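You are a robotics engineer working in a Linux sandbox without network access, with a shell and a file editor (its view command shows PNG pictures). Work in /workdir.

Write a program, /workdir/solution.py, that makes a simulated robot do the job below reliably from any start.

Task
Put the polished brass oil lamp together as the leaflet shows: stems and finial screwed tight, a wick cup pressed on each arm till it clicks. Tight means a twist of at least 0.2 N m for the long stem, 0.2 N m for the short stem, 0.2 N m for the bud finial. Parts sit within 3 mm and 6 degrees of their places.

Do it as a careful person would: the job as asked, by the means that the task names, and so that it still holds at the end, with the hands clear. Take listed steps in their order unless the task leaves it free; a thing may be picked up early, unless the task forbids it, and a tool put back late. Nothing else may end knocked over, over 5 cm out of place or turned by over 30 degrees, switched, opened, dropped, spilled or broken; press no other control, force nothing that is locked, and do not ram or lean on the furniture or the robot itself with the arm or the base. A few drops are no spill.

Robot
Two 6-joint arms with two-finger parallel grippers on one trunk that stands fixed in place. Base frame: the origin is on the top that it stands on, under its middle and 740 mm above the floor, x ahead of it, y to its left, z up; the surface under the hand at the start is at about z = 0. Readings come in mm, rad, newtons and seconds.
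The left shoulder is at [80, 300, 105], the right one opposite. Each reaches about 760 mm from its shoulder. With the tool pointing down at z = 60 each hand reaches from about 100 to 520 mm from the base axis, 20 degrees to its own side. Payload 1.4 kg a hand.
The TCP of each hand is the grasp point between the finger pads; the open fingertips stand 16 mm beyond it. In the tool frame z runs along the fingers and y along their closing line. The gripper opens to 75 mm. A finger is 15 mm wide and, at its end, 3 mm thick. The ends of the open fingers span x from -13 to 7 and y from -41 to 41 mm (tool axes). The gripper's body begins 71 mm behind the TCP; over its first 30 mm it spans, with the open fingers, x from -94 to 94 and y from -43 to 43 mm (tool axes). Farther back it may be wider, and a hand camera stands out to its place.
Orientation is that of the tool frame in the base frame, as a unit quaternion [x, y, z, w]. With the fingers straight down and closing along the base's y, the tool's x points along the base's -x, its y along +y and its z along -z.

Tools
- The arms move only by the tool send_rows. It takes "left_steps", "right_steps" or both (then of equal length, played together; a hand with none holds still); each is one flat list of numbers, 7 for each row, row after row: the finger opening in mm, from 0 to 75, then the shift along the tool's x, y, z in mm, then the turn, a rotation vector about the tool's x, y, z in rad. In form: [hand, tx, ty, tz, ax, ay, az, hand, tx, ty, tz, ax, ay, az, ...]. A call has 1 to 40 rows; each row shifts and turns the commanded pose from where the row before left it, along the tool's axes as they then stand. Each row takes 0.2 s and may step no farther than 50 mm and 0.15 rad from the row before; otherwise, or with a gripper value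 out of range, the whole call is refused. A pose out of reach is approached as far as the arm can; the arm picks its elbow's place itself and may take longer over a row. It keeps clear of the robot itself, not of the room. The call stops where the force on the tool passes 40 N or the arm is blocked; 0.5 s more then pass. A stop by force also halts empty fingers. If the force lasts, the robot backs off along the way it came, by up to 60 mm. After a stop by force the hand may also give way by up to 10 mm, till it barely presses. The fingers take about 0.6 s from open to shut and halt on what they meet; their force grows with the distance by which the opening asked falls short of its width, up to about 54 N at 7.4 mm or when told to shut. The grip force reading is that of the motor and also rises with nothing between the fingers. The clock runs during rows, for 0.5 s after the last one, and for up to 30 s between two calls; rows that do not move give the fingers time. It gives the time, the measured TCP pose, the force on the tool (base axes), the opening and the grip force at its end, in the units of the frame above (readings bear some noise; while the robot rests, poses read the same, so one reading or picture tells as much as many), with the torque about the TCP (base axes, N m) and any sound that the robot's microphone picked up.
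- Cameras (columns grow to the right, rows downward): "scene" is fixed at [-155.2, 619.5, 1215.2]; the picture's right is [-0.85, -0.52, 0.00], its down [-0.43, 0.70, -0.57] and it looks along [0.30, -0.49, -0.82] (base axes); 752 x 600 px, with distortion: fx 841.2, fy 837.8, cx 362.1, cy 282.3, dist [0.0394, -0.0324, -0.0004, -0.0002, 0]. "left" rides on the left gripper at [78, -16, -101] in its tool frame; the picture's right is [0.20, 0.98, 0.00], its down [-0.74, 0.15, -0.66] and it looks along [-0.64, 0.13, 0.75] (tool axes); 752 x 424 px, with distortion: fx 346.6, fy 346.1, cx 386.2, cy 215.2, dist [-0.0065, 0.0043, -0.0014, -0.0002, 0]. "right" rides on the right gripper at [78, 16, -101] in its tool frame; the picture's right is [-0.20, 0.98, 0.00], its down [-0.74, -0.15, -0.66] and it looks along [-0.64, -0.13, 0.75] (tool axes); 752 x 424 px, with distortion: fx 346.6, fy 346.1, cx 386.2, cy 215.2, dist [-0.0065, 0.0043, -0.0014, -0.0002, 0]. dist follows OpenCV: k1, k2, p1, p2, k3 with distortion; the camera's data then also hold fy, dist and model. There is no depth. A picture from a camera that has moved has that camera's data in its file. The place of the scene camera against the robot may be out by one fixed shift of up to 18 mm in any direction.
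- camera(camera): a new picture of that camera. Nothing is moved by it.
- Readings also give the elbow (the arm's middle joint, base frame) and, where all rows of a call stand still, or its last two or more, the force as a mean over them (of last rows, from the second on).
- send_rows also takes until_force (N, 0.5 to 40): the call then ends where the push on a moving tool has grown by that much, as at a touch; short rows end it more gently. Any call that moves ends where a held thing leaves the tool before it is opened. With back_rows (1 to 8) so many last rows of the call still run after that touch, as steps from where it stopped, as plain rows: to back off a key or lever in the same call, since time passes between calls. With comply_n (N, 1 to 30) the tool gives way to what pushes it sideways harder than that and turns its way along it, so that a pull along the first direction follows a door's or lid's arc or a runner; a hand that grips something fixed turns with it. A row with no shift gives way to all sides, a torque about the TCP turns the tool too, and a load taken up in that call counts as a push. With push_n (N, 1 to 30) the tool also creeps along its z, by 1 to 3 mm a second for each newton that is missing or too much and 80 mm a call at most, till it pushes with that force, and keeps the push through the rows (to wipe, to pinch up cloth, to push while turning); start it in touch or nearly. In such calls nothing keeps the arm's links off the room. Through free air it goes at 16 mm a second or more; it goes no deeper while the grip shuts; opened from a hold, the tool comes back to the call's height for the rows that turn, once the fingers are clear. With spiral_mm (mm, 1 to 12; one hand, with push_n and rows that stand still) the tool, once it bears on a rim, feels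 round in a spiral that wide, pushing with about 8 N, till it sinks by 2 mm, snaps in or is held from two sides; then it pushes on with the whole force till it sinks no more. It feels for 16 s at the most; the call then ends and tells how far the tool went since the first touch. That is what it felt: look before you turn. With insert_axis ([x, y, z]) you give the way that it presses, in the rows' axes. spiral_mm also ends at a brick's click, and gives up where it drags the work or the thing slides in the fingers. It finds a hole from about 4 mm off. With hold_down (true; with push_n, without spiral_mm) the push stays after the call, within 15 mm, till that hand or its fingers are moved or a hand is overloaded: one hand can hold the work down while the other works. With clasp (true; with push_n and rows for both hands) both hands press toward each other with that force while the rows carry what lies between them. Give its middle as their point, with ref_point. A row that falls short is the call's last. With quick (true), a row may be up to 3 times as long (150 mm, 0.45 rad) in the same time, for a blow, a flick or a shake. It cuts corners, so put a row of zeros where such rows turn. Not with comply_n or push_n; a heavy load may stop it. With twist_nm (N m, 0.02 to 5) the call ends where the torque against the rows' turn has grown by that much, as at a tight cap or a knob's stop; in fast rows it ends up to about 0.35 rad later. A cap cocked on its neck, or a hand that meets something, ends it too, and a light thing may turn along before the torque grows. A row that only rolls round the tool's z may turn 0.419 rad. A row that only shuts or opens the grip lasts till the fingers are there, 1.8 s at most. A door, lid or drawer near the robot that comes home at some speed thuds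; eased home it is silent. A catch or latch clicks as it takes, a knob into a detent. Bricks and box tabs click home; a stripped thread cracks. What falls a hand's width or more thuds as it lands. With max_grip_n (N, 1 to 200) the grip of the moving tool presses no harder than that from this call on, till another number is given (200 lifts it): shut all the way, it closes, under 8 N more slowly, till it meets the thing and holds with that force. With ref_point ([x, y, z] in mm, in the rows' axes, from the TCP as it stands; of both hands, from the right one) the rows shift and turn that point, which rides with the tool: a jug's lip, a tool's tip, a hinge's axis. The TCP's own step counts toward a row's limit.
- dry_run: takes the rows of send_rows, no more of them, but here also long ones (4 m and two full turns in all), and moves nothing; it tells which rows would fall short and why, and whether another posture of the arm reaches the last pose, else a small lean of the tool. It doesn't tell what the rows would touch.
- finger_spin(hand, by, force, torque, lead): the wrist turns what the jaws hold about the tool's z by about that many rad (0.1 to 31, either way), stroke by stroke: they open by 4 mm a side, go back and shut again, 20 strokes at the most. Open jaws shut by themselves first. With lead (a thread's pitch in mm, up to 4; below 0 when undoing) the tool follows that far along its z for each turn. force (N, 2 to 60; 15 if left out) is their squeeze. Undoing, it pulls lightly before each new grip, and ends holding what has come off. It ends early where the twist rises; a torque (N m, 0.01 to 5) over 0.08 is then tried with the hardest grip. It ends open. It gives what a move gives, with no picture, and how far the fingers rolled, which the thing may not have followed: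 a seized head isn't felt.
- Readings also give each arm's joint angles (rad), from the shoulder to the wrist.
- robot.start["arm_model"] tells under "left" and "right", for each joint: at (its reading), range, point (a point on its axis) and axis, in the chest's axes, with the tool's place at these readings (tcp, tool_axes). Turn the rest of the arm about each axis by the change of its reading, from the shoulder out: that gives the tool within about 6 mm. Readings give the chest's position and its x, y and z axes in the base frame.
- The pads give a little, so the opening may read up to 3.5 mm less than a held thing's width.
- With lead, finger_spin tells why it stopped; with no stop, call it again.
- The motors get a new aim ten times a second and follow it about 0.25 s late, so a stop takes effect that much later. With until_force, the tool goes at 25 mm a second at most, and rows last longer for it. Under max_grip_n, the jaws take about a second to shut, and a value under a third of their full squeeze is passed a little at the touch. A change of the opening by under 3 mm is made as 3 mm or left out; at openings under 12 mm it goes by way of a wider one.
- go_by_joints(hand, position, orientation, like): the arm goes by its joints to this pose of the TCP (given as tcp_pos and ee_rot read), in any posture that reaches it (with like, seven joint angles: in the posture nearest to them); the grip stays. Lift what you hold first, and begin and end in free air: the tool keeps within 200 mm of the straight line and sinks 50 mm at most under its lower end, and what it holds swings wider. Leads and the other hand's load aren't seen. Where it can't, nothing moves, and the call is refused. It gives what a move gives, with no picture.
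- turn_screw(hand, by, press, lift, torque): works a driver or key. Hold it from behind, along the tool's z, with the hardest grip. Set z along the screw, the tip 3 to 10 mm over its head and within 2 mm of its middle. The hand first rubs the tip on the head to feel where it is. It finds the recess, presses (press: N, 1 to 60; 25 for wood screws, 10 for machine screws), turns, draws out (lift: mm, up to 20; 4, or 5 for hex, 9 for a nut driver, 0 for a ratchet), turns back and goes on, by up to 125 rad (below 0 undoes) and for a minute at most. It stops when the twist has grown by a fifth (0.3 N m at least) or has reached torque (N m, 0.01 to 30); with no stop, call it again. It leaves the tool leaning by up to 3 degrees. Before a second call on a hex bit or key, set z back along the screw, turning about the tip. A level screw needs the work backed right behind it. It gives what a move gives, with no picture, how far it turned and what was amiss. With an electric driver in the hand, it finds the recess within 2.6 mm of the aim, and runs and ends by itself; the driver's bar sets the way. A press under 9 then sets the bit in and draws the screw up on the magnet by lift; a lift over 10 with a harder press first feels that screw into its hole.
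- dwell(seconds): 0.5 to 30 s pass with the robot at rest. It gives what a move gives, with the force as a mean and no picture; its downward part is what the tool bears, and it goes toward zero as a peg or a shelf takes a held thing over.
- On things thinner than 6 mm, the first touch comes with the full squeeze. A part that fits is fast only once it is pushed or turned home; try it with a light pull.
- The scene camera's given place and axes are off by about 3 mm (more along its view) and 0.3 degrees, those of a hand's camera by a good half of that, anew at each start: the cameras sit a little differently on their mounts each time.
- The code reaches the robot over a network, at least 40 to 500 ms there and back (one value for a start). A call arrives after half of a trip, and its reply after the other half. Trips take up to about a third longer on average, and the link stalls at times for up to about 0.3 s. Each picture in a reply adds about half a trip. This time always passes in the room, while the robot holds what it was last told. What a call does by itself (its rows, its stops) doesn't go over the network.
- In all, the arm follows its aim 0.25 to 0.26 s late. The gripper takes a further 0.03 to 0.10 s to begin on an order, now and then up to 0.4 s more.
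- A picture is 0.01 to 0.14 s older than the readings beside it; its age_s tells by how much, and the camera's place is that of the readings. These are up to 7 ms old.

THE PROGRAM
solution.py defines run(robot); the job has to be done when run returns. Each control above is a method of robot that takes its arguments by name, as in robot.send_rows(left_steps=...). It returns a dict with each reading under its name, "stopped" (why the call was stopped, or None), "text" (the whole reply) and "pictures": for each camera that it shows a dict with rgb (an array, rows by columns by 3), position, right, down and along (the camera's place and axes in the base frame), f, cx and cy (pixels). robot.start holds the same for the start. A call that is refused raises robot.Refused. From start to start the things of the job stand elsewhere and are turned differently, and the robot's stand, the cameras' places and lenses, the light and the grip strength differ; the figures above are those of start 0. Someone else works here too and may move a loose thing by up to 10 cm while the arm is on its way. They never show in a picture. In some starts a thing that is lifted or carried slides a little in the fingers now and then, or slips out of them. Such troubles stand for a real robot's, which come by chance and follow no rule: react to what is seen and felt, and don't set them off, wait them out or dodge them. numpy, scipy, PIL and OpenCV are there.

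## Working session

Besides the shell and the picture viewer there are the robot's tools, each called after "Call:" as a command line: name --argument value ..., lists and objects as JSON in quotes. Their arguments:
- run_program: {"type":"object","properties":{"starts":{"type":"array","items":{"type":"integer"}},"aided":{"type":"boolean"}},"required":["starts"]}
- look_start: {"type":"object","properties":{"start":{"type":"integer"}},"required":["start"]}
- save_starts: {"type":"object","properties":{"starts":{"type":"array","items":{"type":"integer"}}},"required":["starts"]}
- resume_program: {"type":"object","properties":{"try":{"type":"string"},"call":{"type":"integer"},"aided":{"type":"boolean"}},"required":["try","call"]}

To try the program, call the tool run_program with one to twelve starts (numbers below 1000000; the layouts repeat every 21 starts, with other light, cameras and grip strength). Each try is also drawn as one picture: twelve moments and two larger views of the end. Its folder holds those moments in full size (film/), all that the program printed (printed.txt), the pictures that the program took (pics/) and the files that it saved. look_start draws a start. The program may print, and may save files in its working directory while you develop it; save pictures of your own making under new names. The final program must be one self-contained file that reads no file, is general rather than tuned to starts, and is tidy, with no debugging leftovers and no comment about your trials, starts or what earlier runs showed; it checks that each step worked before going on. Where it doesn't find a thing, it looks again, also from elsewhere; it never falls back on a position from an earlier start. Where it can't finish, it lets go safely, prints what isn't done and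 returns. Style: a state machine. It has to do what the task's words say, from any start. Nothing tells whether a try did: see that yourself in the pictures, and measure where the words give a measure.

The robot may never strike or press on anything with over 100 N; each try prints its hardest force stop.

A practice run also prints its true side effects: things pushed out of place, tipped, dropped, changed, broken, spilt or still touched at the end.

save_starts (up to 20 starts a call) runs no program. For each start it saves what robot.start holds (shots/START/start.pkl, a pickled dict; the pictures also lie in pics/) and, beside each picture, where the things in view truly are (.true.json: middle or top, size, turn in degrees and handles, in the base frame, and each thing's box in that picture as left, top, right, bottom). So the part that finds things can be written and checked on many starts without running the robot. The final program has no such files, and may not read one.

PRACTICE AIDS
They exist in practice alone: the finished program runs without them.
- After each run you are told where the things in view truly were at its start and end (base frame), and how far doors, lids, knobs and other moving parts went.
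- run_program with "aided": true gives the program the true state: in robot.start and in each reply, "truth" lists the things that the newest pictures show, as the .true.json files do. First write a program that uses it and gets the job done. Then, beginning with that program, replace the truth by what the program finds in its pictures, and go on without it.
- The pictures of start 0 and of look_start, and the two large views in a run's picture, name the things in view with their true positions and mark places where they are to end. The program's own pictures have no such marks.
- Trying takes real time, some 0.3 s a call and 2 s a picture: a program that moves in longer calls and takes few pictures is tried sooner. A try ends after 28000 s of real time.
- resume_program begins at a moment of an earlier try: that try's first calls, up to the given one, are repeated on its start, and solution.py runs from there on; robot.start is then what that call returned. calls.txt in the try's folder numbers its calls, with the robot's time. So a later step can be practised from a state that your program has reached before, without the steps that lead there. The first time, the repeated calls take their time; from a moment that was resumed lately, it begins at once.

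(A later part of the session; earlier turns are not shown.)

```bash
cd /workdir && cat src/a_base.py src/b_shapes.py src/c_robot.py
```

```text
"""Assembles the brass oil lamp.

Outlines of the parts are fitted to the pictures. One Kalman filter holds the poses of the parts together with
the errors of the arms and the cameras, so every picture also calibrates the arm that took it. A state machine
fetches the parts in the leaflet's order, fits each one and checks it before it goes on.

Lengths are in mm, angles in rad, poses are 4 x 4 matrices, and the table top is the plane z = 0.
"""
import itertools
from collections import Counter, namedtuple
from functools import lru_cache

import cv2
import numpy as np
from scipy.sparse.csgraph import dijkstra
from scipy.spatial import ConvexHull
from scipy.spatial.transform import Rotation

# ---------------------------------------------------------------------------------------------------- geometry

X, Y, Z = np.eye(3)
DEG = np.pi / 180
FIFTH = 2 * np.pi / 5


def norm(v):
    return np.linalg.norm(v, axis=-1)


def unit(v):
    v = np.asarray(v, float)
    return v / np.maximum(norm(v), 1e-9)[..., None]


def wrap(angle, period=2 * np.pi):
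    return (angle + period / 2) % period - period / 2


def heading(v):
    return np.arctan2(v[..., 1], v[..., 0])


def towards(angle):
    return np.stack([np.cos(angle), np.sin(angle), np.zeros_like(angle)], -1)


def shift(p):
    p = np.asarray(p, float)
    T = np.zeros(p.shape[:-1] + (4, 4)) + np.eye(4)
    T[..., :3, 3] = p
    return T


def spin(axis, angle):
    """Turn about the coordinate axis "x", "y" or "z"."""
    i, j = {"x": (1, 2), "y": (2, 0), "z": (0, 1)}[axis]
    T = np.zeros(np.shape(angle) + (4, 4)) + np.eye(4)
    T[..., i, i] = T[..., j, j] = np.cos(angle)
    T[..., j, i] = np.sin(angle)
    T[..., i, j] = -np.sin(angle)
    return T


def turn(vector):
    T = np.eye(4)
    T[:3, :3] = cv2.Rodrigues(np.asarray(vector, float))[0]
    return T


def turn_vector(T):
    return Rotation.from_matrix(T[..., :3, :3]).as_rotvec()


def inverse(T):
    return np.linalg.inv(T)


def origin(T):
    return T[..., :3, 3]


def apply(T, points):
    return np.asarray(points, float) @ np.swapaxes(T[..., :3, :3], -1, -2) + (
        origin(T) if np.ndim(points) == 1 else origin(T)[..., None, :])


def about(point, T):
    """The motion T, carried out about a point instead of the origin."""
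    return shift(point) @ T @ shift(-np.asarray(point))


def tilt_of(T):
    return np.arccos(np.clip(T[..., 2, 2], -1, 1))


def attitude(yaw, pitch, lean=0.0):
    """Tool orientation: fingers down at pitch 0 and swung toward the direction yaw by a positive pitch."""
    return spin("z", yaw) @ spin("x", lean) @ spin("y", np.pi - np.asarray(pitch))


def grid(*axes):
    return [a.ravel() for a in np.meshgrid(*axes, indexing="ij")]


# ------------------------------------------------------------------------------------------------------- parts

# Turned outlines as (radius, height), from the bottom up.
PROFILES = {
    "foot": [(74.7, 0), (74.9, 4.5), (65, 10), (57.6, 14.8), (44, 20.5), (19.1, 31.2), (21, 32), (21, 34.6),
             (3.7, 34.6), (3.7, 88.3), (2.7, 91)],
    "dish": [(40, 0), (50, 3), (58.1, 7.6), (58.1, 8.6), (11, 8.6), (12.2, 20.3)],
    "large": [(13.8, 0), (14, 0.9), (11.5, 3.5), (15.7, 6.5), (20, 11.5), (20.5, 12.7), (20.3, 15.2), (15.8, 20.9),
              (10.8, 24.7), (13.1, 28)],
    "long": [(14.8, 0), (14.8, 11.9), (8.9, 17.8), (10.9, 20.9), (9, 23.6), (8.9, 31.2), (13.4, 40.2), (13.5, 50.1),
             (3.6, 50.1), (3.6, 100), (2.4, 103)],
    "ring": [(15, 0), (15.1, 10.7), (11.5, 12.9), (12, 19), (13, 23.9)],
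    "small": [(10.9, 0), (14, 3.9), (14.9, 9.8), (14.5, 14), (11.1, 19.9)],
    "short": [(13.8, 0), (13.8, 11.8), (7.8, 19.8), (9, 26.3), (12.8, 30.1), (12.8, 38.1), (3.6, 38.1), (3.6, 66.7),
              (2.5, 69.1)],
    "star": [(11, 0), (11, 17), (12, 21.5)],
    "finial": [(13.8, 0), (13.8, 12.1), (6.4, 18.1), (11.2, 24.3), (12.6, 29.8), (11.4, 34.8), (4.5, 46.7), (0.9, 54)],
    "cup": [(11.4, 0), (11.4, 1.2), (5.5, 5), (13, 8.7), (16.6, 11.3), (17.8, 17.5), (18.8, 21.2)],
    "seat": [(5.5, 0), (8.8, 3.6), (6.9, 8.8), (9.2, 12.1), (9.5, 13.8), (2.9, 13.8), (2.8, 19.4), (2, 20.8)],
}
SPOKE = [(10.6, 5.1), (26.9, 10.4), (44.8, 4.2), (59.7, 5.7)]          # middle line of an arm of the ring
SPOKE_RADIUS = 3.0
ARM_LENGTH = 67.8                                       # from the ring's axis to a peg
# The bowl of the star dish as (mean radius, swing toward its points, height).
STAR_BOWL = [(22, 0, 0), (33, 0, 3.5), (39.6, 2.8, 11), (39.6, 2.8, 12)]

Rest = namedtuple("Rest", "tilt height")                # a way to lie on the table; height of the part's origin


def laid(pose, rest):
    """The pose nearest to the given one in which a part lies on the table in this way."""
    yaw = heading(pose[:3, 2] if 0.1 < rest.tilt < 3 else np.cos(rest.tilt) * pose[:3, 0])
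    return shift([*origin(pose)[:2], rest.height]) @ spin("z", yaw) @ spin("y", rest.tilt)


def circle(radius, height, count):
    return towards(np.arange(count) * 2 * np.pi / count) * radius + height * Z


def turned(profile):
    """A turned body as a list of convex point sets."""
    profile = np.array(profile, float)
    count = 64 if profile[:, 0].max() > 30 else 28
    edges = np.diff(profile, axis=0)
    hollow = edges[:-1, 0] * edges[1:, 1] < edges[:-1, 1] * edges[1:, 0]
    cuts = [0, *(np.flatnonzero(hollow) + 1), len(profile) - 1]
    return [np.vstack([circle(r, h, count) for r, h in profile[a:b + 1]]) for a, b in zip(cuts, cuts[1:])]


def ring_arm():
    pieces = [piece + ARM_LENGTH * X for piece in turned(PROFILES["seat"])]
    for (x0, z0), (x1, z1) in zip(SPOKE, SPOKE[1:]):
        section = apply(spin("y", np.arctan2(x1 - x0, z1 - z0)), circle(SPOKE_RADIUS, 0, 12))
        pieces.append(np.vstack([section + (x0, 0, z0), section + (x1, 0, z1)]))
    return pieces


def star_point():
    pieces = []
    for first, last, count in ((-0.5, -0.25, 3), (-0.25, 0.25, 9), (0.25, 0.5, 3)):
        a = np.linspace(first, last, count) * FIFTH
        rims = [towards(a) * (r + swing * np.cos(5 * a))[:, None] + h * Z for r, swing, h in STAR_BOWL]
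        pieces.append(np.vstack(rims + [-3 * X, STAR_BOWL[-1][2] * Z - 3 * X]))
    return pieces


class Kind:
    """What is known of a part beforehand: its outline, rough cylinders (radius, bottom, top) and mass in kg."""

    def __init__(self, name, title, mass, balance, cylinders, fifth=()):
        self.name, self.title, self.mass, self.balance = name, title, mass, balance
        self.cylinders = np.array(cylinders, float)
        self.round = not fifth
        self.pieces = turned(PROFILES[name]) + [apply(spin("z", k * FIFTH), p) for k in range(5) for p in fifth]
        points = np.vstack(self.pieces)
        section = np.unique(np.c_[norm(points[:, :2]), points[:, 2]].round(1), axis=0)
        self.radius, self.height = section.max(0)
        self.size = max(2 * self.radius, self.height)
        self.screwed = name in ("long", "short", "finial")
        self.rests = self._rests(np.vstack([section, section * (-1, 1)]))
        self.usual_rest = self.rests[1 if self.screwed else 0]

    def _rests(self, section):
        """The sides of the hull that have the centre of mass above them."""
        hull = section[ConvexHull(section).vertices]
        rests = []
        for a, b in zip(hull, np.roll(hull, -1, 0)):
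            along = unit(b - a)
            if along[1] >= 0 and 3.5 < ((0, self.balance) - a) @ along < norm(b - a) - 3.5:
                rests.append(Rest(abs(heading(along)), a[0] * along[1] - a[1] * along[0]))
        if self.name in ("large", "small"):
            rests = [Rest(0, 0), Rest(np.pi / 2, self.radius)]
        if self.name == "cup":
            rests = [Rest(0, 0), Rest(58 * DEG, 9.4), Rest(np.pi / 2, 17.7), Rest(np.pi, self.height)]
        return sorted(rests)[:1 if self.name == "foot" else None]


KINDS = {kind.name: kind for kind in (
    Kind("foot", "lamp foot", 1.2, 10, [(75, 0, 12), (58, 12, 22), (36, 22, 35), (4, 35, 92)]),
    Kind("dish", "drip dish", 0.22, 5, [(58, 0, 9), (12, 9, 20)]),
    Kind("large", "large bead", 0.25, 14, [(20, 0, 28)]),
    Kind("long", "long stem", 0.28, 27, [(15, 0, 50), (4, 50, 103)]),
    Kind("ring", "five-armed ring", 0.33, 9, [(78, 0, 21), (13, 14, 24)], ring_arm()),
    Kind("small", "small bead", 0.15, 10, [(15, 0, 20)]),
    Kind("short", "short stem", 0.18, 21, [(14, 0, 38), (4, 38, 70)]),
    Kind("star", "star dish", 0.15, 7, [(42, 0, 12), (12, 12, 22)], star_point()),
    Kind("finial", "bud finial", 0.16, 20, [(14, 0, 40), (8, 40, 54)]),
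    Kind("cup", "wick cup", 0.1, 12, [(11, 0, 7), (18.5, 7, 22)]),
)}


# ------------------------------------------------------------------------------------------- the robot's build

SIDES = {"left": 1, "right": -1}
SHOULDER = np.array([20.0, 105.0])                      # out from and up along the first joint's axis
UPPER_ARM, FOREARM, FOREARM_KINK, WRIST = 264.0, np.hypot(60, 245), np.arctan2(60, 245), 74.0
WRIST_TO_TCP = np.array([44.0, 0.0, 166.35])
JOINT_MIN = np.array([-2.0, -1.536, 0.45, -1.536, -1.45, -2.059])
JOINT_MAX = np.array([2.0, 2.059, 3.0, 1.536, 1.45, 2.059])
JOINT_REACH = np.array([420.0, 420, 320, 220, 170, 100])  # about how far the hand goes for a rad of each joint
STIFFNESS = np.array([80.0, 80, 80, 9.5, 10, 10])       # N m per rad
CAMERA_MOUNTS = {"left": shift([77.8, -16.3, -99.8]) @ turn([-0.5996, -0.4879, 1.3038]),
                 "right": shift([77.35, 16.3, -101.3]) @ turn([-0.5149, -0.6324, 1.6899])}
# Upright cylinders (x, y, radius, bottom, top): the post in the middle and the two pedestals.
STAND = np.array([(0, 0, 50, 0, 50), (0, 0, 44, 50, 110), (0, 0, 28, 110, 1000),
                  (60, 300, 58, 0, 150), (60, -300, 58, 0, 150)], float)
# Corners of a finger in the tool frame: x, z and the thickness there.
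FINGER = np.array([(6, 16, 3), (-8, 16, 3), (7, -5, 11), (-20, -5, 8), (8, -47, 28), (-41, -35, 12),
                   (8, -71, 28), (-92, -71, 12)], float)


def forward(q):
    """Tool poses in the frame of the arm's base, and the places of shoulder, elbow, fourth joint and wrist."""
    q = np.asarray(q, float)
    slopes = np.cumsum(q[..., 1:4], -1) - (0, FOREARM_KINK, 0)
    links = np.stack([np.sin(slopes), np.cos(slopes)], -1) * np.array([UPPER_ARM, FOREARM, WRIST])[:, None]
    flat = SHOULDER + np.cumsum(np.concatenate([0 * links[..., :1, :], links], -2), -2)
    joints = flat[..., :1] * towards(q[..., :1]) + flat[..., 1:] * Z
    T = spin("z", q[..., 0]) @ spin("y", slopes[..., 2]) @ spin("x", q[..., 4]) @ spin("z", q[..., 5])
    return shift(joints[..., 3, :]) @ T @ shift(WRIST_TO_TCP), joints


def backward(T):
    """Joint angles for tool poses in the frame of the arm's base; beyond its reach the elbow is stretched."""
    wrist = apply(T, -WRIST_TO_TCP)
    swing = heading(wrist)
    M = spin("z", -swing) @ T
    slope = np.arctan2(M[..., 0, 2], M[..., 2, 2]) % (2 * np.pi)
    out = norm(wrist[..., :2]) - SHOULDER[0] - WRIST * np.sin(slope)
    up = wrist[..., 2] - SHOULDER[1] - WRIST * np.cos(slope)
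    bend = np.arccos(np.clip((out ** 2 + up ** 2 - UPPER_ARM ** 2 - FOREARM ** 2) / (2 * UPPER_ARM * FOREARM), -1, 1))
    shoulder = np.arctan2(out, up) - np.arctan2(FOREARM * np.sin(bend), UPPER_ARM + FOREARM * np.cos(bend))
    elbow = bend + FOREARM_KINK
    return np.stack([swing, shoulder, elbow, slope - shoulder - elbow, -np.arcsin(np.clip(M[..., 1, 2], -1, 1)),
                     np.arctan2(M[..., 1, 0], M[..., 1, 1])], -1)


def joint_axes(q):
    """A point on each joint's axis and its direction."""
    T, joints = forward(q)
    across, fifth = towards(q[0] + np.pi / 2), (T @ spin("z", -q[5]))[:3, 0]
    return np.vstack([0 * Z, joints, joints[3]]), np.array([Z, across, across, across, fifth, T[:3, 2]])


def joint_torques(q, point, force):
    """Torques in N m that a force at a point of the hand puts on the joints."""
    pivots, axes = joint_axes(q)
    return np.cross(axes, point - pivots) @ force / 1000


def own_weight(q):
    """Rough torques of the arm's own weight."""
    T, joints = forward(q)
    masses = [(2, 1.2, joints[:2].mean(0)), (3, 1.0, joints[1:3].mean(0)), (4, 0.85, joints[2:].mean(0)),
              (6, 0.8, apply(T, [-35, 0, -95]))]
    return sum(joint_torques(q, point, -9.81 * mass * Z) * (np.arange(6) < count) for count, mass, point in masses)


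@lru_cache(8)
def hand_solids(opening):
    """Fingers and palm as convex bodies, each given by its planes in the tool frame."""
    x, z, thick = FINGER.T
    finger = np.vstack([np.c_[x, 0 * x, z], np.c_[x, thick, z]]) + opening / 2 * Y
    palm = np.array(list(itertools.product((-94, 7), (-62, 62), (-160, -67))), float)
    return [ConvexHull(points).equations for points in (finger, finger * (1, -1, 1), palm)]


@lru_cache(16)
def hand_balls(side, opening):
    """Balls (x, y, z, radius) that fill the hand, in the tool frame."""
    finger = np.array([(3, 2, 13, 3), (-5, 2, 13, 3), (2, 3.5, 4, 5), (-8, 3, 4, 5), (0, 6, -7, 7), (-15, 5, -8, 7),
                       (-2, 9, -21, 10), (-21, 6, -22, 9), (-5, 13, -38, 14), (-33, 8, -39, 11), (-6, 14, -58, 16),
                       (-32, 12, -60, 15), (-55, 8, -55, 11), (-78, 7, -68, 11)], float) + (0, opening / 2, 0, 0)
    palm = [(x, y, -86, 21) for x in (-6, -44, -80) for y in (-42, -14, 14, 42)]
    motors = [(-44, 0, z, 36) for z in (-110, -140, -170)]
    y = -16 * SIDES[side]
    camera = [(85, y, -110, 22), (55, 0.7 * y, -116, 13), (30, 0.5 * y, -116, 13), (5, 0.3 * y, -116, 14)]
    return np.vstack([finger, finger * (1, -1, 1, 1), palm, motors, camera])


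LINK_BALLS, UPPER_ARM_BALLS = 13, 5


def link_balls(joints):
    """Centres and radii of balls along the upper arm, the forearm and the wrist."""
    at = np.r_[np.linspace(0.2, 2, LINK_BALLS - 1), 2.5]
    weights = np.maximum(0, 1 - np.abs(at[:, None] - np.arange(4)))
    return weights @ joints, np.interp(at, [0, 0.8, 1.2, 1.6, 3], [42, 42, 58, 45, 38])


# ------------------------------------------------------------------------------------------------------ filter

class Belief:
    """Kalman filter over the errors of a tree of frames."""

    def __init__(self):
        self.frames = []
        self.cov = np.zeros((0, 0))

    def add(self, frame, count):
        frame.index = len(self.cov) + np.arange(count)
        self.cov = np.pad(self.cov, (0, count))
        self.frames.append(frame)

    def remove(self, frame):
        self.cov = np.delete(np.delete(self.cov, frame.index, 0), frame.index, 1)
        self.frames.remove(frame)
        for other in self.frames:
            other.index = other.index - len(frame.index) * (other.index > frame.index[0])

    def blur(self, index, sigma, keep=1.0):
        """Scales some of the errors by keep and adds new, independent ones."""
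        self.cov[index] *= np.reshape(keep, (-1, 1))
        self.cov[:, index] *= keep
        self.cov[index, index] += np.square(sigma)

    def update(self, jacobian, information, pull):
        """Takes in a measurement of jacobian @ errors, given in information form."""
        cross = self.cov @ jacobian.T
        gain = cross @ np.linalg.inv(np.eye(len(pull)) + information @ jacobian @ cross)
        self.cov -= gain @ information @ cross.T
        self.cov = (self.cov + self.cov.T) / 2
        errors = gain @ pull
        for frame in self.frames:
            frame.correct(errors[frame.index])


class Frame:
    """A pose in a parent frame. Its errors are a shift and a turn along the parent's axes."""

    def __init__(self, belief, parent, local, sigma):
        self.belief = belief
        belief.add(self, len(sigma))
        self.put(parent, local, sigma)

    def put(self, parent, local, sigma):
        self.parent, self.local = parent, local
        self.belief.blur(self.index, sigma, 0.0)

    def loosen(self, sigma):
        self.belief.blur(self.index, sigma)

    def correct(self, error):
        self.local = shift(error[:3]) @ about(origin(self.local), turn(error[3:])) @ self.local

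    @property
    def pose(self):
        return self.parent.pose @ self.local if self.parent else self.local

    def own_jacobian(self, point):
        jacobian = np.eye(6)
        jacobian[:3, 3:] = np.cross(np.eye(3), point - origin(self.local)).T
        return jacobian

    def jacobian(self, point):
        """How all errors shift a point that rides on this frame and turn the frame, in world axes."""
        if self.parent:
            jacobian, above = self.parent.jacobian(point), self.parent.pose
        else:
            jacobian, above = np.zeros((6, len(self.belief.cov))), np.eye(4)
        jacobian[:, self.index] = np.kron(np.eye(2), above[:3, :3]) @ self.own_jacobian(apply(inverse(above), point))
        return jacobian


class Hand(Frame):
    """The true tool frame. Each joint is off its reading by an offset, a give under load, play, and a remainder
    that changes as the arm moves."""

    SIGMA = np.array([[12, 12, 12, 45, 45, 40],
                      [0, 1, 1, 2, 2, 2],
                      [0, 0, 0, 3, 3, 2],
                      [1.5, 1, 1, 2, 2, 2]]) / 1000

    def __init__(self, belief, side):
        self.side = side
        self.errors = np.zeros((4, 6))
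        self.read, self.terms, self.opening, self.mass = np.zeros(6), np.ones((4, 6)), 75.0, 0.0
        base = Frame(belief, None, shift([60, 300 * SIDES[side], 0]), [10, 10, 6, 0.008, 0.02, 0.002])
        super().__init__(belief, base, np.eye(4), self.SIGMA.ravel())
        self.camera = Frame(belief, self, CAMERA_MOUNTS[side], [1.5] * 3 + [0.005] * 3)

    def terms_at(self, q):
        torque = own_weight(q) + joint_torques(q, origin(forward(q)[0]), -9.81 * self.mass * Z)
        return np.array([np.ones(6), torque, np.tanh(torque / 0.05), np.ones(6)])

    def follow(self, read, opening):
        """Takes in new readings."""
        keep = np.exp(-norm(read - self.read) / 0.5)
        self.belief.blur(self.index[-6:], self.SIGMA[-1] * np.sqrt(1 - keep ** 2), keep)
        self.errors[-1] *= keep
        self.read, self.opening, self.terms = read, opening, self.terms_at(read)
        self.local = forward(self.joints)[0]

    @property
    def joints(self):
        return self.read + (self.errors * self.terms).sum(0)

    def correct(self, error):
        self.errors += error.reshape(-1, 6)
        self.local = forward(self.joints)[0]

    def own_jacobian(self, point):
        pivots, axes = joint_axes(self.joints)
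        per_joint = np.c_[np.cross(axes, point - pivots), axes].T
        return np.hstack([per_joint * term for term in self.terms])


class Part(Frame):
    """A brass part: on the table (no parent), in a hand or on the lamp. It is sure once it was seen from near."""

    def __init__(self, belief, kind, local, sigma):
        super().__init__(belief, None, local, sigma)
        self.kind, self.sure, self.detail = kind, False, 0.0
        self.fast = False               # screwed tight or clicked home

    @property
    def centre(self):
        return apply(self.pose, self.kind.height / 2 * Z)
```

```bash
cd /workdir && cat src/g_plan.py
```

```text
# ---------------------------------------------------------------------------------------------------- planning

# Where a part is gripped when it stands and when it lies (height on its axis), the opening that this reads as,
# and the best pitch of the fingers against its axis.
Grip = namedtuple("Grip", "standing lying width pitch")
GRIPS = {
    "foot": Grip(55, 55, 7, 35), "dish": Grip(22, 15, 23.5, 35), "large": Grip(19, 13, 39.5, 35),
    "long": Grip(44, 6, 28.5, 62), "ring": Grip(26, 18, 24.5, 35), "small": Grip(18, 10, 28.5, 35),
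    "short": Grip(36, 6, 26.5, 65), "star": Grip(23, 16, 23.5, 42), "finial": Grip(18, 6, 26.5, 68),
    "cup": Grip(20, 17, 35.3, 35),
}
PITCHES = np.arange(-175, 180, 10)
STANDOFF = 42.0

Grasp = namedtuple("Grasp", "cost arm pitch hold opening")      # hold: the pose of the part in the tool frame


class Seat(namedtuple("Seat", "base local depth")):
    """A part's pose on another part, and how far above that it comes free of the rod or peg."""

    @property
    def pose(self):
        return self.base.pose @ self.local


def open_width(kind):
    return GRIPS[kind.name].width + 22


def strain(room, poses, opening, least, low=False):
    """Cost of passing through each row of tool poses: it grows near joint limits, obstacles and earlier trouble."""
    q = room.arm.solve(poses)
    spare = slack(q).min(1)
    cost, reached = np.full(len(q), np.inf), spare > 0.04
    if reached.any():
        gap = room.clearance(q[reached].reshape(-1, 6), opening, None, low).reshape(-1, q.shape[1]).min(1)
        cost[reached] = np.where(gap > least, 3 * np.exp(-spare[reached] / 0.13) + 5 * np.exp(-gap / 10)
                                 + 0.15 * norm(q[reached, 0, 4:]), np.inf)
    for bad in room.arm.world.bad_poses:
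        cost += 2 * np.exp(-norm(norm((poses - bad) / (0.35, 0.35, 0.35, 60)))).max(1)
    return cost


def holds(kind, pitches, rest):
    """Poses of a resting part in the tool frame, for pitches of the fingers against its axis in degrees."""
    grip = GRIPS[kind.name]
    return inverse(shift((grip.standing if rest.tilt < 0.1 else grip.lying) * Z) @ attitude(0, np.asarray(pitches) * DEG))


def rest_of(kind, pose):
    return min(kind.rests, key=lambda rest: abs(rest.tilt - tilt_of(pose)))


def grasp_poses(kind, pose, pitches):
    """Tool poses that grip a resting part with the fingertips clear of the table, their pitches and how awkward
    they are. If no pitches are given, grasps that lean or reach out with the fingertips are among them."""
    rest, plain = rest_of(kind, pose), pitches is not None
    if 0.1 < rest.tilt < 3:
        options = [0, np.pi], pitches if plain else PITCHES, [0] if plain else np.arange(-32, 33, 8) * DEG, [0]
    else:
        spins = sum(grid((np.arange(5) + 0.5) * FIFTH, [-0.15, 0, 0.15])) if kind.name == "ring" else np.arange(24) * 15 * DEG
        options = spins, pitches if plain else np.r_[PITCHES, 49, 52, 128, 131], [0], [0] if plain else [0, 7]
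    spins, pitches, leans, reaches = grid(*options)
    poses = laid(pose, rest) @ spin("z", spins + leans) @ shift(-reaches[:, None] * X) @ inverse(holds(kind, pitches, rest))
    down = poses[:, 2, 2] < -np.cos(56 * DEG)
    poses, half = poses[down], GRIPS[kind.name].width / 2 + 5
    lowest = apply(poses, FINGER[:, [0, 2, 1]] * (1, 0, 1))[..., 2].min(1) - half * np.abs(poses[:, 2, 1])
    back = np.maximum(0, 1 - lowest) / poses[:, 2, 2]
    return poses @ shift(back[:, None] * Z), pitches[down], (10 * leans ** 2 + reaches / 7)[down]


def backed_off(poses, share=1.0):
    """Tool poses drawn back from a grasp on the table: up and toward the wrist, in the plane of the fingers."""
    way, across = STANDOFF * Z - 20 * poses[..., :3, 2] * (1, 1, 0), poses[..., :3, 1]
    return shift(share * (way - across * (way * across).sum(-1, keepdims=True))) @ poses


def approach(poses, count=4):
    return np.stack([backed_off(poses, share) for share in np.linspace(0, 1, count)], 1)


def squared(hold, kind):
    """A hold as the closing fingers make it: the part's axis in the middle between them."""
    axis = unit(hold[:3, 2] * (1, 0, 1))
    hold = shift(-hold[1, 3] * Y) @ about(origin(hold), turn(np.cross(hold[:3, 2], axis))) @ hold
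    return hold @ spin("z", -np.arctan2(hold[1, 0], hold[1, 1])) if kind.round else hold


def grasps(room, kind, pose, pitches=None):
    """The best way for an arm to pick up a resting part, for each pitch that allows it."""
    poses, pitches, awkward = grasp_poses(kind, pose, pitches)
    openings = open_width(kind) - np.array([0, 11])
    costs = np.array([strain(room, approach(poses), opening, 1, low=True) + 2 * i for i, opening in enumerate(openings)])
    cost = costs.min(0) + awkward
    best = [np.argmin(np.where(pitches == pitch, cost, np.inf)) for pitch in np.unique(pitches[np.isfinite(cost)])]
    return [Grasp(cost[i], room.arm, pitches[i], inverse(poses[i]) @ pose, openings[costs[:, i].argmin()]) for i in best]


def fitting_room(arm, kind, without=()):
    return Room(arm, [*without, *arm.world.lamp("ring" if kind.name == "cup" else "")], alone=True)


def best_fitting(room, kind, hold, seat, keyed):
    """The seat turned about its axis as suits the arm best, after the cost of that."""
    spins = np.arange(5) * FIFTH if keyed else np.arange(45) * 8 * DEG
    poses = seat.pose @ spin("z", spins)
    stages = [shift(height * Z) for height in np.linspace(0, seat.depth + 25, 3)] + [spin("z", -55 * DEG)] * kind.screwed
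    tools = poses[:, None] @ np.array(stages) @ inverse(hold)
    cost = strain(room, tools, GRIPS[kind.name].width + 14, -3 if kind.name != "cup" else 0)
    if kind.name == "cup":
        for i in np.flatnonzero(np.isfinite(cost)):
            q = room.arm.solve(tools[i, 0])
            cost[i] += 20 * max(0, -slack(q + room.arm.give(q, -32 * Z)))
    return cost.min(), seat._replace(local=seat.local @ spin("z", spins[cost.argmin()]))


def fitting_costs(arms, kind, seats):
    """For each arm and pitch that can bring a part to one of the seats, how hard that is."""
    costs = {}
    for arm in arms:
        room = fitting_room(arm, kind)
        for pitch in PITCHES[(PITCHES > 10) & (PITCHES < (90 if kind.screwed else 60))]:
            cost = min(best_fitting(room, kind, holds(kind, pitch, kind.usual_rest), seat, False)[0] for seat in seats)
            if np.isfinite(cost):
                costs[arm, pitch] = cost + ((pitch - GRIPS[kind.name].pitch) / 15) ** 2
    return costs


def direct_grasps(found, costs):
    """Those grasps after which a part can be fitted without being put down again, the best first."""
    return sorted((grasp._replace(cost=grasp.cost + costs[grasp.arm, grasp.pitch] - min(costs.values()))
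                   for grasp in found if (grasp.arm, grasp.pitch) in costs), key=lambda grasp: grasp.cost)


def best_stroke(room, point, opening):
    """First and last direction and the pitch of the fingers for turning something at a point."""
    yaws = heading(point - origin(room.arm.hand.parent.pose)) + np.arange(-60, 61, 5) * DEG
    best = (0.0, None)
    for pitch in np.array([55, 60, 50, 65, 70]) * DEG:
        free = strain(room, (shift(point) @ attitude(yaws, np.full(len(yaws), pitch)))[:, None], opening, -2) < 9
        for a, b in np.flatnonzero(np.diff(np.r_[0, free, 0])).reshape(-1, 2):
            if yaws[b - 1] - yaws[a] > best[0] + 0.1:
                best = (yaws[b - 1] - yaws[a], (yaws[b - 1], yaws[a], pitch))
    if best[0] < 0.5:
        raise Trouble("there is no room to turn the hand")
    return best[1]


def segment_distance(points, a, b):
    along = np.clip((points - a) @ (b - a) / max((b - a) @ (b - a), 1e-6), 0, 1)
    return norm((points - a - along[..., None] * (b - a))[..., :2])


def free_spots(world, part, lane):
    """Places on the table where a part is out of the way of the others and of the lane that the lamp needs."""
    spots = np.stack(grid(np.arange(140, 540, 25), np.arange(-550, 551, 25), [0]), -1).astype(float)
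    gap = np.min([segment_distance(spots, *lane) - 95, norm(spots - lane[1]) - 125]
                 + [norm((spots - other.centre)[:, :2]) - other.kind.size / 2 for other in world.loose() if other is not part]
                 + [norm((spots - lead)[:, :2]) - 40 for lead in world.leads]
                 + [norm(spots[:, :2] - post[:2]) - 130 for post in STAND]
                 + [-apply(inverse(world.leaflet_pose()), spots)[:, 0]], 0) - part.kind.size / 2
    good = (gap > 25) & (world.from_edge(spots) > part.kind.size / 2 + 40)
    return spots[good], gap[good]


def resting_poses(kind, spots, rest):
    """A part resting at each spot, turned in every direction: one row of poses for a spot."""
    yaws, signs = grid(np.arange(16) * np.pi / 8, [1, -1] if 0.1 < rest.tilt < 3 else [1])
    poses = spin("z", yaws) @ spin("y", signs * rest.tilt)
    return shift(spots[:, None] + rest.height * Z - poses[:, :3, 2] * (1, 1, 0) * kind.height / 2) @ poses


def best_put_down(world, arm, part, hold, lane, costs):
    """Cost and pose for putting a held part down: near by, or, given fitting costs, ready for a direct grasp."""
    kind = part.kind
    rooms = [Room(each, [part], alone=True) for each in (arm, arm.other)]
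    spots, gaps = free_spots(world, part, lane)
    poses, rough = [], []
    for rest in kind.rests:
        rows = resting_poses(kind, spots, rest)
        poses.append(rows.reshape(-1, 4, 4))
        cost = np.repeat(norm(spots - part.centre) / 300 + 3 * np.exp(-gaps / 30) + (rest is not kind.usual_rest), rows.shape[1])
        if costs:
            spare = np.max([slack(each.solve(approach(poses[-1] @ flip @ inverse(holds(kind, pitch, rest)), 2))).min(1)
                            - 0.1 * (extra - min(costs.values()))
                            for (each, pitch), extra in costs.items() for flip in spin("z", np.array([0, np.pi]))], 0)
            cost += 3 * np.exp(-np.maximum(spare, -0.3) / 0.13)
        rough.append(cost)
    poses, rough = np.concatenate(poses), np.concatenate(rough)
    tools = approach(poses @ inverse(squared(hold, kind)), 3)
    spare = slack(arm.solve(tools)).min(1)
    usable = np.flatnonzero((spare > 0.06) & (tools[:, 0, 2, 2] < -np.cos(57 * DEG)))
    order = usable[np.argsort((rough + 3 * np.exp(-np.maximum(spare, 0) / 0.13))[usable])][:400]
    cost = rough[order] + strain(rooms[0], tools[order], open_width(kind), 4, low=True)
    best = (np.inf, None)
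    for i in np.argsort(cost)[:12 if costs else 1]:
        if costs and cost[i] < best[0]:
            found = [grasp for room in rooms
                     for grasp in grasps(room, kind, poses[order[i]], [pitch for each, pitch in costs if each is room.arm])]
            cost[i] += min([grasp.cost for grasp in direct_grasps(found, costs)] + [10])
        if cost[i] < best[0]:
            best = (cost[i], poses[order[i]])
    return best


def view_poses(room, point, distance, elevation, beyond):
    """Costs and tool poses from which the hand's camera sees a point, that many rad beyond the fingertips."""
    arm = room.arm
    bearing = heading(point - origin(arm.hand.parent.pose))
    yaw, down, far = grid(np.arange(-75, 76, 25) * DEG, elevation + np.arange(-24, 25, 8) * DEG,
                          distance * np.array([0.85, 1, 1.2, 1.5, 1.9]))
    tools = attitude(bearing + yaw, 52 * DEG - beyond - down)
    sight = tools[:, :3, :3] @ apply(spin("y", beyond), unit(-origin(arm.hand.camera.local)))
    tools = shift(point - sight * far[:, None] - apply(tools, origin(arm.hand.camera.local))) @ tools
    cost = strain(room, tools[:, None], arm.opening, 18)
    behind_post = [segment_distance(0 * Z, point * (1, 1, 0), eye * (1, 1, 0)) < 60 for eye in point - sight * far[:, None]]
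    return cost + 4 * np.abs(np.log(far / distance)) + 3 * np.abs(down - elevation) + 5 * np.array(behind_post), tools
```

```bash
cd /workdir && cat src/f_arm.py
```

```text
# ------------------------------------------------------------------------------------------------------ motion

OVERHANG = 140.0                        # farther beyond the table's edge there may be a wall


class Trouble(Exception):
    """A step did not go as planned."""


class NoWay(Trouble):
    """A motion was not begun because it cannot be carried out."""


class Slipped(Trouble):
    """The held part has left the fingers."""


def part_balls(kind):
    """Balls (x, y, z, radius) that fill a part."""
    balls = []
    for radius, bottom, top in kind.cylinders:
        if radius > 25:
            size = min((top - bottom) / 2 + 3, 11)
            balls += [(*p, size) for p in circle(radius - size + 2, (bottom + top) / 2, 18)]
            balls += [(*p, size) for p in circle(radius / 2, (bottom + top) / 2, 8)]
        else:
            count = int((top - bottom) / 18) + 1
            balls += [(0, 0, bottom + (top - bottom) * (i + 0.5) / count, radius) for i in range(count)]
    return np.array(balls)


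def part_cylinders(kind, pose):
    """Upright cylinders (x, y, radius, bottom, top) round a part."""
    if tilt_of(pose) < 0.2:
        return [(*origin(pose)[:2], r, pose[2, 3] + bottom, pose[2, 3] + top) for r, bottom, top in kind.cylinders]
    balls = part_balls(kind)
    return [(x, y, r, z - r, z + r) for (x, y, z), r in zip(apply(pose, balls[:, :3]), balls[:, 3] + 1)]


def distances(points, others):
    return np.sqrt(np.abs((points ** 2).sum(-1)[..., None] - 2 * points @ others.T + (others ** 2).sum(-1)))


class Room:
    """The obstacles that one arm has to keep clear of, as they stand now."""

    def __init__(self, arm, without=(), alone=False, extra=()):
        world, self.arm = arm.world, arm
        self.things = np.array([*extra] + [c for part in world.parts if part not in without and part is not arm.load
                                for c in part_cylinders(part.kind, part.pose)]
                               + [(x, y, 30, 0, 30 if world.foot else 95) for x, y, _ in world.leads]).reshape(-1, 5)
        self.to_leaflet = inverse(world.leaflet_pose())
        self.other = None if alone else arm.other.balls(arm.other.hand.read, arm.other.opening, arm.other.load)

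    def clearance(self, q, opening, load=None, low=False):
        """Least distance to any obstacle for each set of joint angles. With low, fingers may touch the table."""
        if len(q) > 200:
            return np.concatenate([self.clearance(q[i:i + 200], opening, load, low) for i in range(0, len(q), 200)])
        centres, radii = self.arm.balls(q, opening, load)

        def from_cylinders(cylinders):
            across = distances(centres[..., :2], cylinders[:, :2]) - cylinders[:, 2]
            up = np.maximum(cylinders[:, 3] - centres[..., 2:], centres[..., 2:] - cylinders[:, 4])
            return np.where((across > 0) & (up > 0), np.hypot(across, up), np.maximum(across, up)).min(-1, initial=500)

        table, stand = centres[..., 2].copy(), (from_cylinders(STAND) - 8 + radii) / 2
        table[:, LINK_BALLS:LINK_BALLS + 28] += 40 * low
        stand[:, :UPPER_ARM_BALLS] = 500
        own = norm(centres[:, LINK_BALLS:, None] - centres[:, None, :UPPER_ARM_BALLS]) - radii[:UPPER_ARM_BALLS]
        stand[:, LINK_BALLS:] = np.minimum(stand[:, LINK_BALLS:], own.min(-1))
        x, y, z = np.moveaxis(apply(self.to_leaflet, centres), -1, 0)
        leaflet = np.max([(LEAFLET_LEAN * z - x - 8) / np.hypot(1, LEAFLET_LEAN), np.abs(y) - LEAFLET_WIDTH / 2 - 15,
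                          z - LEAFLET_HEIGHT - 10, x - LEAFLET_DEPTH], 0)
        gaps = np.min([from_cylinders(self.things), table, stand, leaflet, self.arm.world.from_edge(centres) + OVERHANG], 0)
        if self.other:
            gaps = np.minimum(gaps, (distances(centres, self.other[0]) - self.other[1]).min(-1) - 30)
        return (gaps - radii).min(-1)

    def route(self, start, goal, rng):
        """Joint angles of the corners of a free path: the straight one, or the shortest over random postures."""
        arm = self.arm
        ends = np.array([start, goal])
        at_ends = self.clearance(ends, arm.opening, arm.load)

        def free(q):
            needed = (at_ends - 2 + 35 * distances(q, ends)).min(1, initial=25)
            return self.clearance(q, arm.opening, arm.load) > needed

        def line_free(a, b):
            return free(np.linspace(a, b, 2 + int(norm((b - a) * JOINT_REACH) / 14))).all()

        if line_free(start, goal):
            return [goal]
        for count in (300, 1200):
            between = start + rng.uniform(-0.1, 1.1, (count, 1)) * (goal - start)
            poses = arm.pose_at(between)
            swing = between[:, 0] + rng.normal(0, 0.3, count)
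            places = origin(arm.hand.parent.pose) + towards(swing) * rng.uniform(200, 450, (count, 1))
            nodes = np.vstack([
                between + rng.normal(0, 0.25, (count, 6)),
                arm.solve(shift(rng.normal(0, 50, (count, 3)) + 50 * Z) @ poses),
                arm.solve(shift(places + rng.uniform(80, 400, (count, 1)) * Z) @ attitude(swing, rng.uniform(0.2, 1.3, count)))])
            nodes = rng.permutation(nodes[slack(nodes) > 0.03])[:count]
            nodes = np.vstack([ends, nodes[free(nodes)][:count // 3]])
            cost = distances(nodes * JOINT_REACH, nodes * JOINT_REACH) + 20
            checked = {}
            for _ in range(2 * count):
                before = dijkstra(cost, indices=1, return_predecessors=True)[1]
                if before[0] < 0:
                    break
                path = [0]
                while path[-1] != 1:
                    path.append(before[path[-1]])
                for a, b in zip(path, path[1:]):
                    if (a, b) not in checked:
                        checked[a, b] = line_free(nodes[a], nodes[b])
                    if not checked[a, b]:
                        cost[a, b] = cost[b, a] = 0
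                        break
                else:
                    return list(nodes[path[1:]])
        raise NoWay("there is no free path")


def slack(q):
    """How far joint angles are from their nearest limit."""
    return (np.minimum(q - JOINT_MIN, JOINT_MAX - q)).min(-1)


MOST_BIAS = np.array([0.03, 0.03, 0.03, 0.07, 0.06, 0.06])


class Arm:
    """Moves one arm. Joint angles are those of the readings, poses are true ones as far as they are known."""

    def __init__(self, robot, world, side):
        self.robot, self.world, self.side, self.hand = robot, world, side, world.hands[side]
        self.rng = np.random.default_rng(0)
        self.other = self.load = None
        self.push = np.zeros(3)         # force that the hand is to put on what it touches
        self.heard = ""
        self.in_step = True             # whether the commanded pose is known exactly
        self.read(robot.start)
        self.opening = self.width
        self._restart()

    def read(self, reply):
        self.reply = reply
        q = np.array(reply[self.side + "_joint angles"])[[0, 1, 3, 4, 5, 6]] - (0, 0, 0, 0, np.pi / 2, 0)
        q[[0, 4, 5]] *= -SIDES[self.side]
        self.width = reply[self.side + "_gripper_width"]
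        self.force = np.array(reply[self.side + "_contact_force"])
        self.torque = np.array(reply[self.side + "_wrist_torque"])
        self.hand.follow(q, round(self.width))

    def _restart(self):
        """Goes on from a command that equals the readings."""
        self.goal = self.sent = self.hand.read
        self.bias = np.zeros(6)

    def solve(self, pose):
        return backward(inverse(self.hand.parent.pose) @ pose) - self.hand.joints + self.hand.read

    def pose_at(self, q):
        return self.hand.parent.pose @ forward(q + self.hand.joints - self.hand.read)[0]

    @property
    def aim(self):
        return self.pose_at(self.goal)

    def balls(self, q, opening, load):
        """Centres and radii of balls that fill the links, the hand and its load."""
        base = self.hand.parent.pose
        tool, joints = forward(q + self.hand.joints - self.hand.read)
        links, link_radii = link_balls(joints)
        balls = hand_balls(self.side, round(self.width if load else opening))
        if load:
            carried = part_balls(load.kind)
            balls = np.vstack([balls, np.c_[apply(load.local, carried[:, :3]), carried[:, 3]]])
        return apply(base, np.concatenate([links, apply(tool, balls[:, :3])], -2)), np.r_[link_radii, balls[:, 3]]

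    def give(self, q, force):
        """How far the soft joints have to be commanded beyond q for the hand to exert a force."""
        return joint_torques(q, origin(forward(q)[0]), force) / STIFFNESS

    def carry(self, part):
        self.load, self.hand.mass = part, part.kind.mass if part else 0.0

    def send(self, path, **options):
        """Runs through joint angles, one row for each. Returns whether a stop asked for in options came."""
        force = self.push + 9.81 * self.hand.mass * Z
        commands = [self.sent]
        for q in [self.sent] * int(slack(self.sent) < 0.005) + [q + self.bias + self.give(q, force) for q in path]:
            q = np.clip(q, JOINT_MIN + 0.01, JOINT_MAX - 0.01)
            step = inverse(forward(commands[-1])[0]) @ forward(q)[0]
            count = 1 + int(max(norm(origin(step)) / 42, norm(turn_vector(step)) / 0.13))
            commands += list(np.linspace(commands[-1], q, count + 1)[1:])
        poses = forward(np.array(commands))[0]
        steps = inverse(poses[:-1]) @ poses[1:]
        rows = np.c_[np.full(len(steps), self.opening), origin(steps), turn_vector(steps)]
        self.goal, self.sent = path[-1], commands[-1]
        for first in range(0, len(rows), 40):
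            reply = self.robot.send_rows(**{self.side + "_steps": rows[first:first + 40].ravel().tolist()}, **options)
            self.read(reply)
            self.other.read(reply)
            self.heard += str(reply.get("heard", ""))
            short = [key for key in reply if "out of reach" in key]
            if reply["stopped"] or short:
                return self._stopped(reply["stopped"] or str(reply[short[0]]), "torque grew" in str(reply["stopped"]))
        if self.load and self.width < 6:
            raise Slipped(f"the {self.load.kind.title} slipped out of the fingers")
        return False

    def _stopped(self, reason, expected):
        aim = self.aim
        self._restart()
        self.in_step = "now the measured" in reason
        if "left the tool" in reason:
            raise Slipped(f"the {self.load.kind.title if self.load else 'part'} slipped out of the fingers")
        if not expected:
            self.world.bad_poses.append(aim)
            raise Trouble(reason)
        return True

    def line(self, pose, step=12.0, swing=0.08, **options):
        """Goes straight to a pose."""
        start = self.aim
        move, twist = origin(pose) - origin(start), turn_vector(pose @ inverse(start))
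        count = 1 + int(max(norm(move) / step, norm(twist) / swing))
        return self.through([shift(move * s) @ about(origin(start), turn(twist * s)) @ start
                             for s in np.arange(1, count + 1) / count], **options)

    def through(self, poses, **options):
        path = self.solve(np.array(poses))
        if slack(path).min() < -0.01:
            raise NoWay("a pose is out of reach")
        return self.send(path, **options)

    def settle(self, tolerance=1.0, tries=6, point=(0, 0, 0)):
        """Makes up for friction and sag until a point of the hand is where it is meant to be.
        Returns whether the hand is free to go there."""
        before = np.inf
        for attempt in range(tries):
            error = norm((apply(self.aim, point) - apply(self.hand.pose, point)) * (1, 1, 0.6))
            if error < tolerance:
                break
            if error > max(5, 0.75 * before):
                return False
            before = error
            self.bias = np.clip(self.bias + (0.9 if attempt == 0 else 0.7) * (self.goal - self.hand.read), -MOST_BIAS, MOST_BIAS)
            self.send([self.goal])
        return True

    def relax(self):
        """Takes the strain out of an arm that leans on something."""
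        self.push, self.bias = np.zeros(3), np.zeros(6)
        self.send([self.hand.read])

    def grip(self, opening):
        if abs(opening - self.opening) > 2:
            self.opening = opening
            self.send([self.goal])

    def swing_to(self, q):
        """Goes straight to joint angles, starting and ending gently."""
        share = np.linspace(0, 1, 9)[:, None]
        poses = forward(self.goal + share * (q - self.goal))[0]
        steps = inverse(poses[:-1]) @ poses[1:]
        count = 2 + int(max(norm(origin(steps)).sum() / 28, norm(turn_vector(steps)).sum() / 0.085))
        share = np.cumsum(np.minimum(np.minimum(np.arange(count), np.arange(count)[::-1]) + 1, 3))
        self.send(self.goal + (share / share[-1])[:, None] * (q - self.goal))

    def travel(self, pose):
        """Goes to a pose round all obstacles."""
        goal = self.solve(pose)
        if slack(goal) < -0.01:
            raise NoWay("a pose is out of reach")
        if norm(goal - self.goal) > 0.03:
            self.bias = self.bias * bool(self.load)
            for q in Room(self).route(self.goal, goal, self.rng):
                start = self.goal
                try:
                    self.swing_to(q)
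                except Slipped:
                    raise
                except Trouble:
                    back = start - self.goal
                    self.swing_to(self.goal + back * 40 / max(40, norm(back * JOINT_REACH)))
                    raise

    def lift(self, height):
        self.line(shift(height * Z) @ self.aim)

    def yields_to(self, pull):
        """Pulls lightly upward and tells whether the hand follows."""
        self.relax()
        before = self.hand.pose[2, 3]
        self.push = pull * Z
        self.send([self.goal] * 3)
        log("pull", self.hand.pose[2, 3] - before)  # DEV
        risen = self.hand.pose[2, 3] - before > 1.5 * pull
        self.relax()
        return risen

    def resting(self, outward=25 * DEG):
        swing = outward * SIDES[self.side]
        return backward(shift(210 * towards(swing) + 260 * Z) @ attitude(swing, 45 * DEG))

    def park(self):
        self.travel(self.pose_at(self.resting()))
        if not self.in_step:
            self.in_step = True
            self.read(self.robot.go_by_joints(hand=self.side, position=list(self.reply[self.side + "_tcp_pos"]),
                                              orientation=list(self.reply[self.side + "_ee_rot"]),
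                                              like=list(self.reply[self.side + "_joint angles"])))
            self._restart()
```

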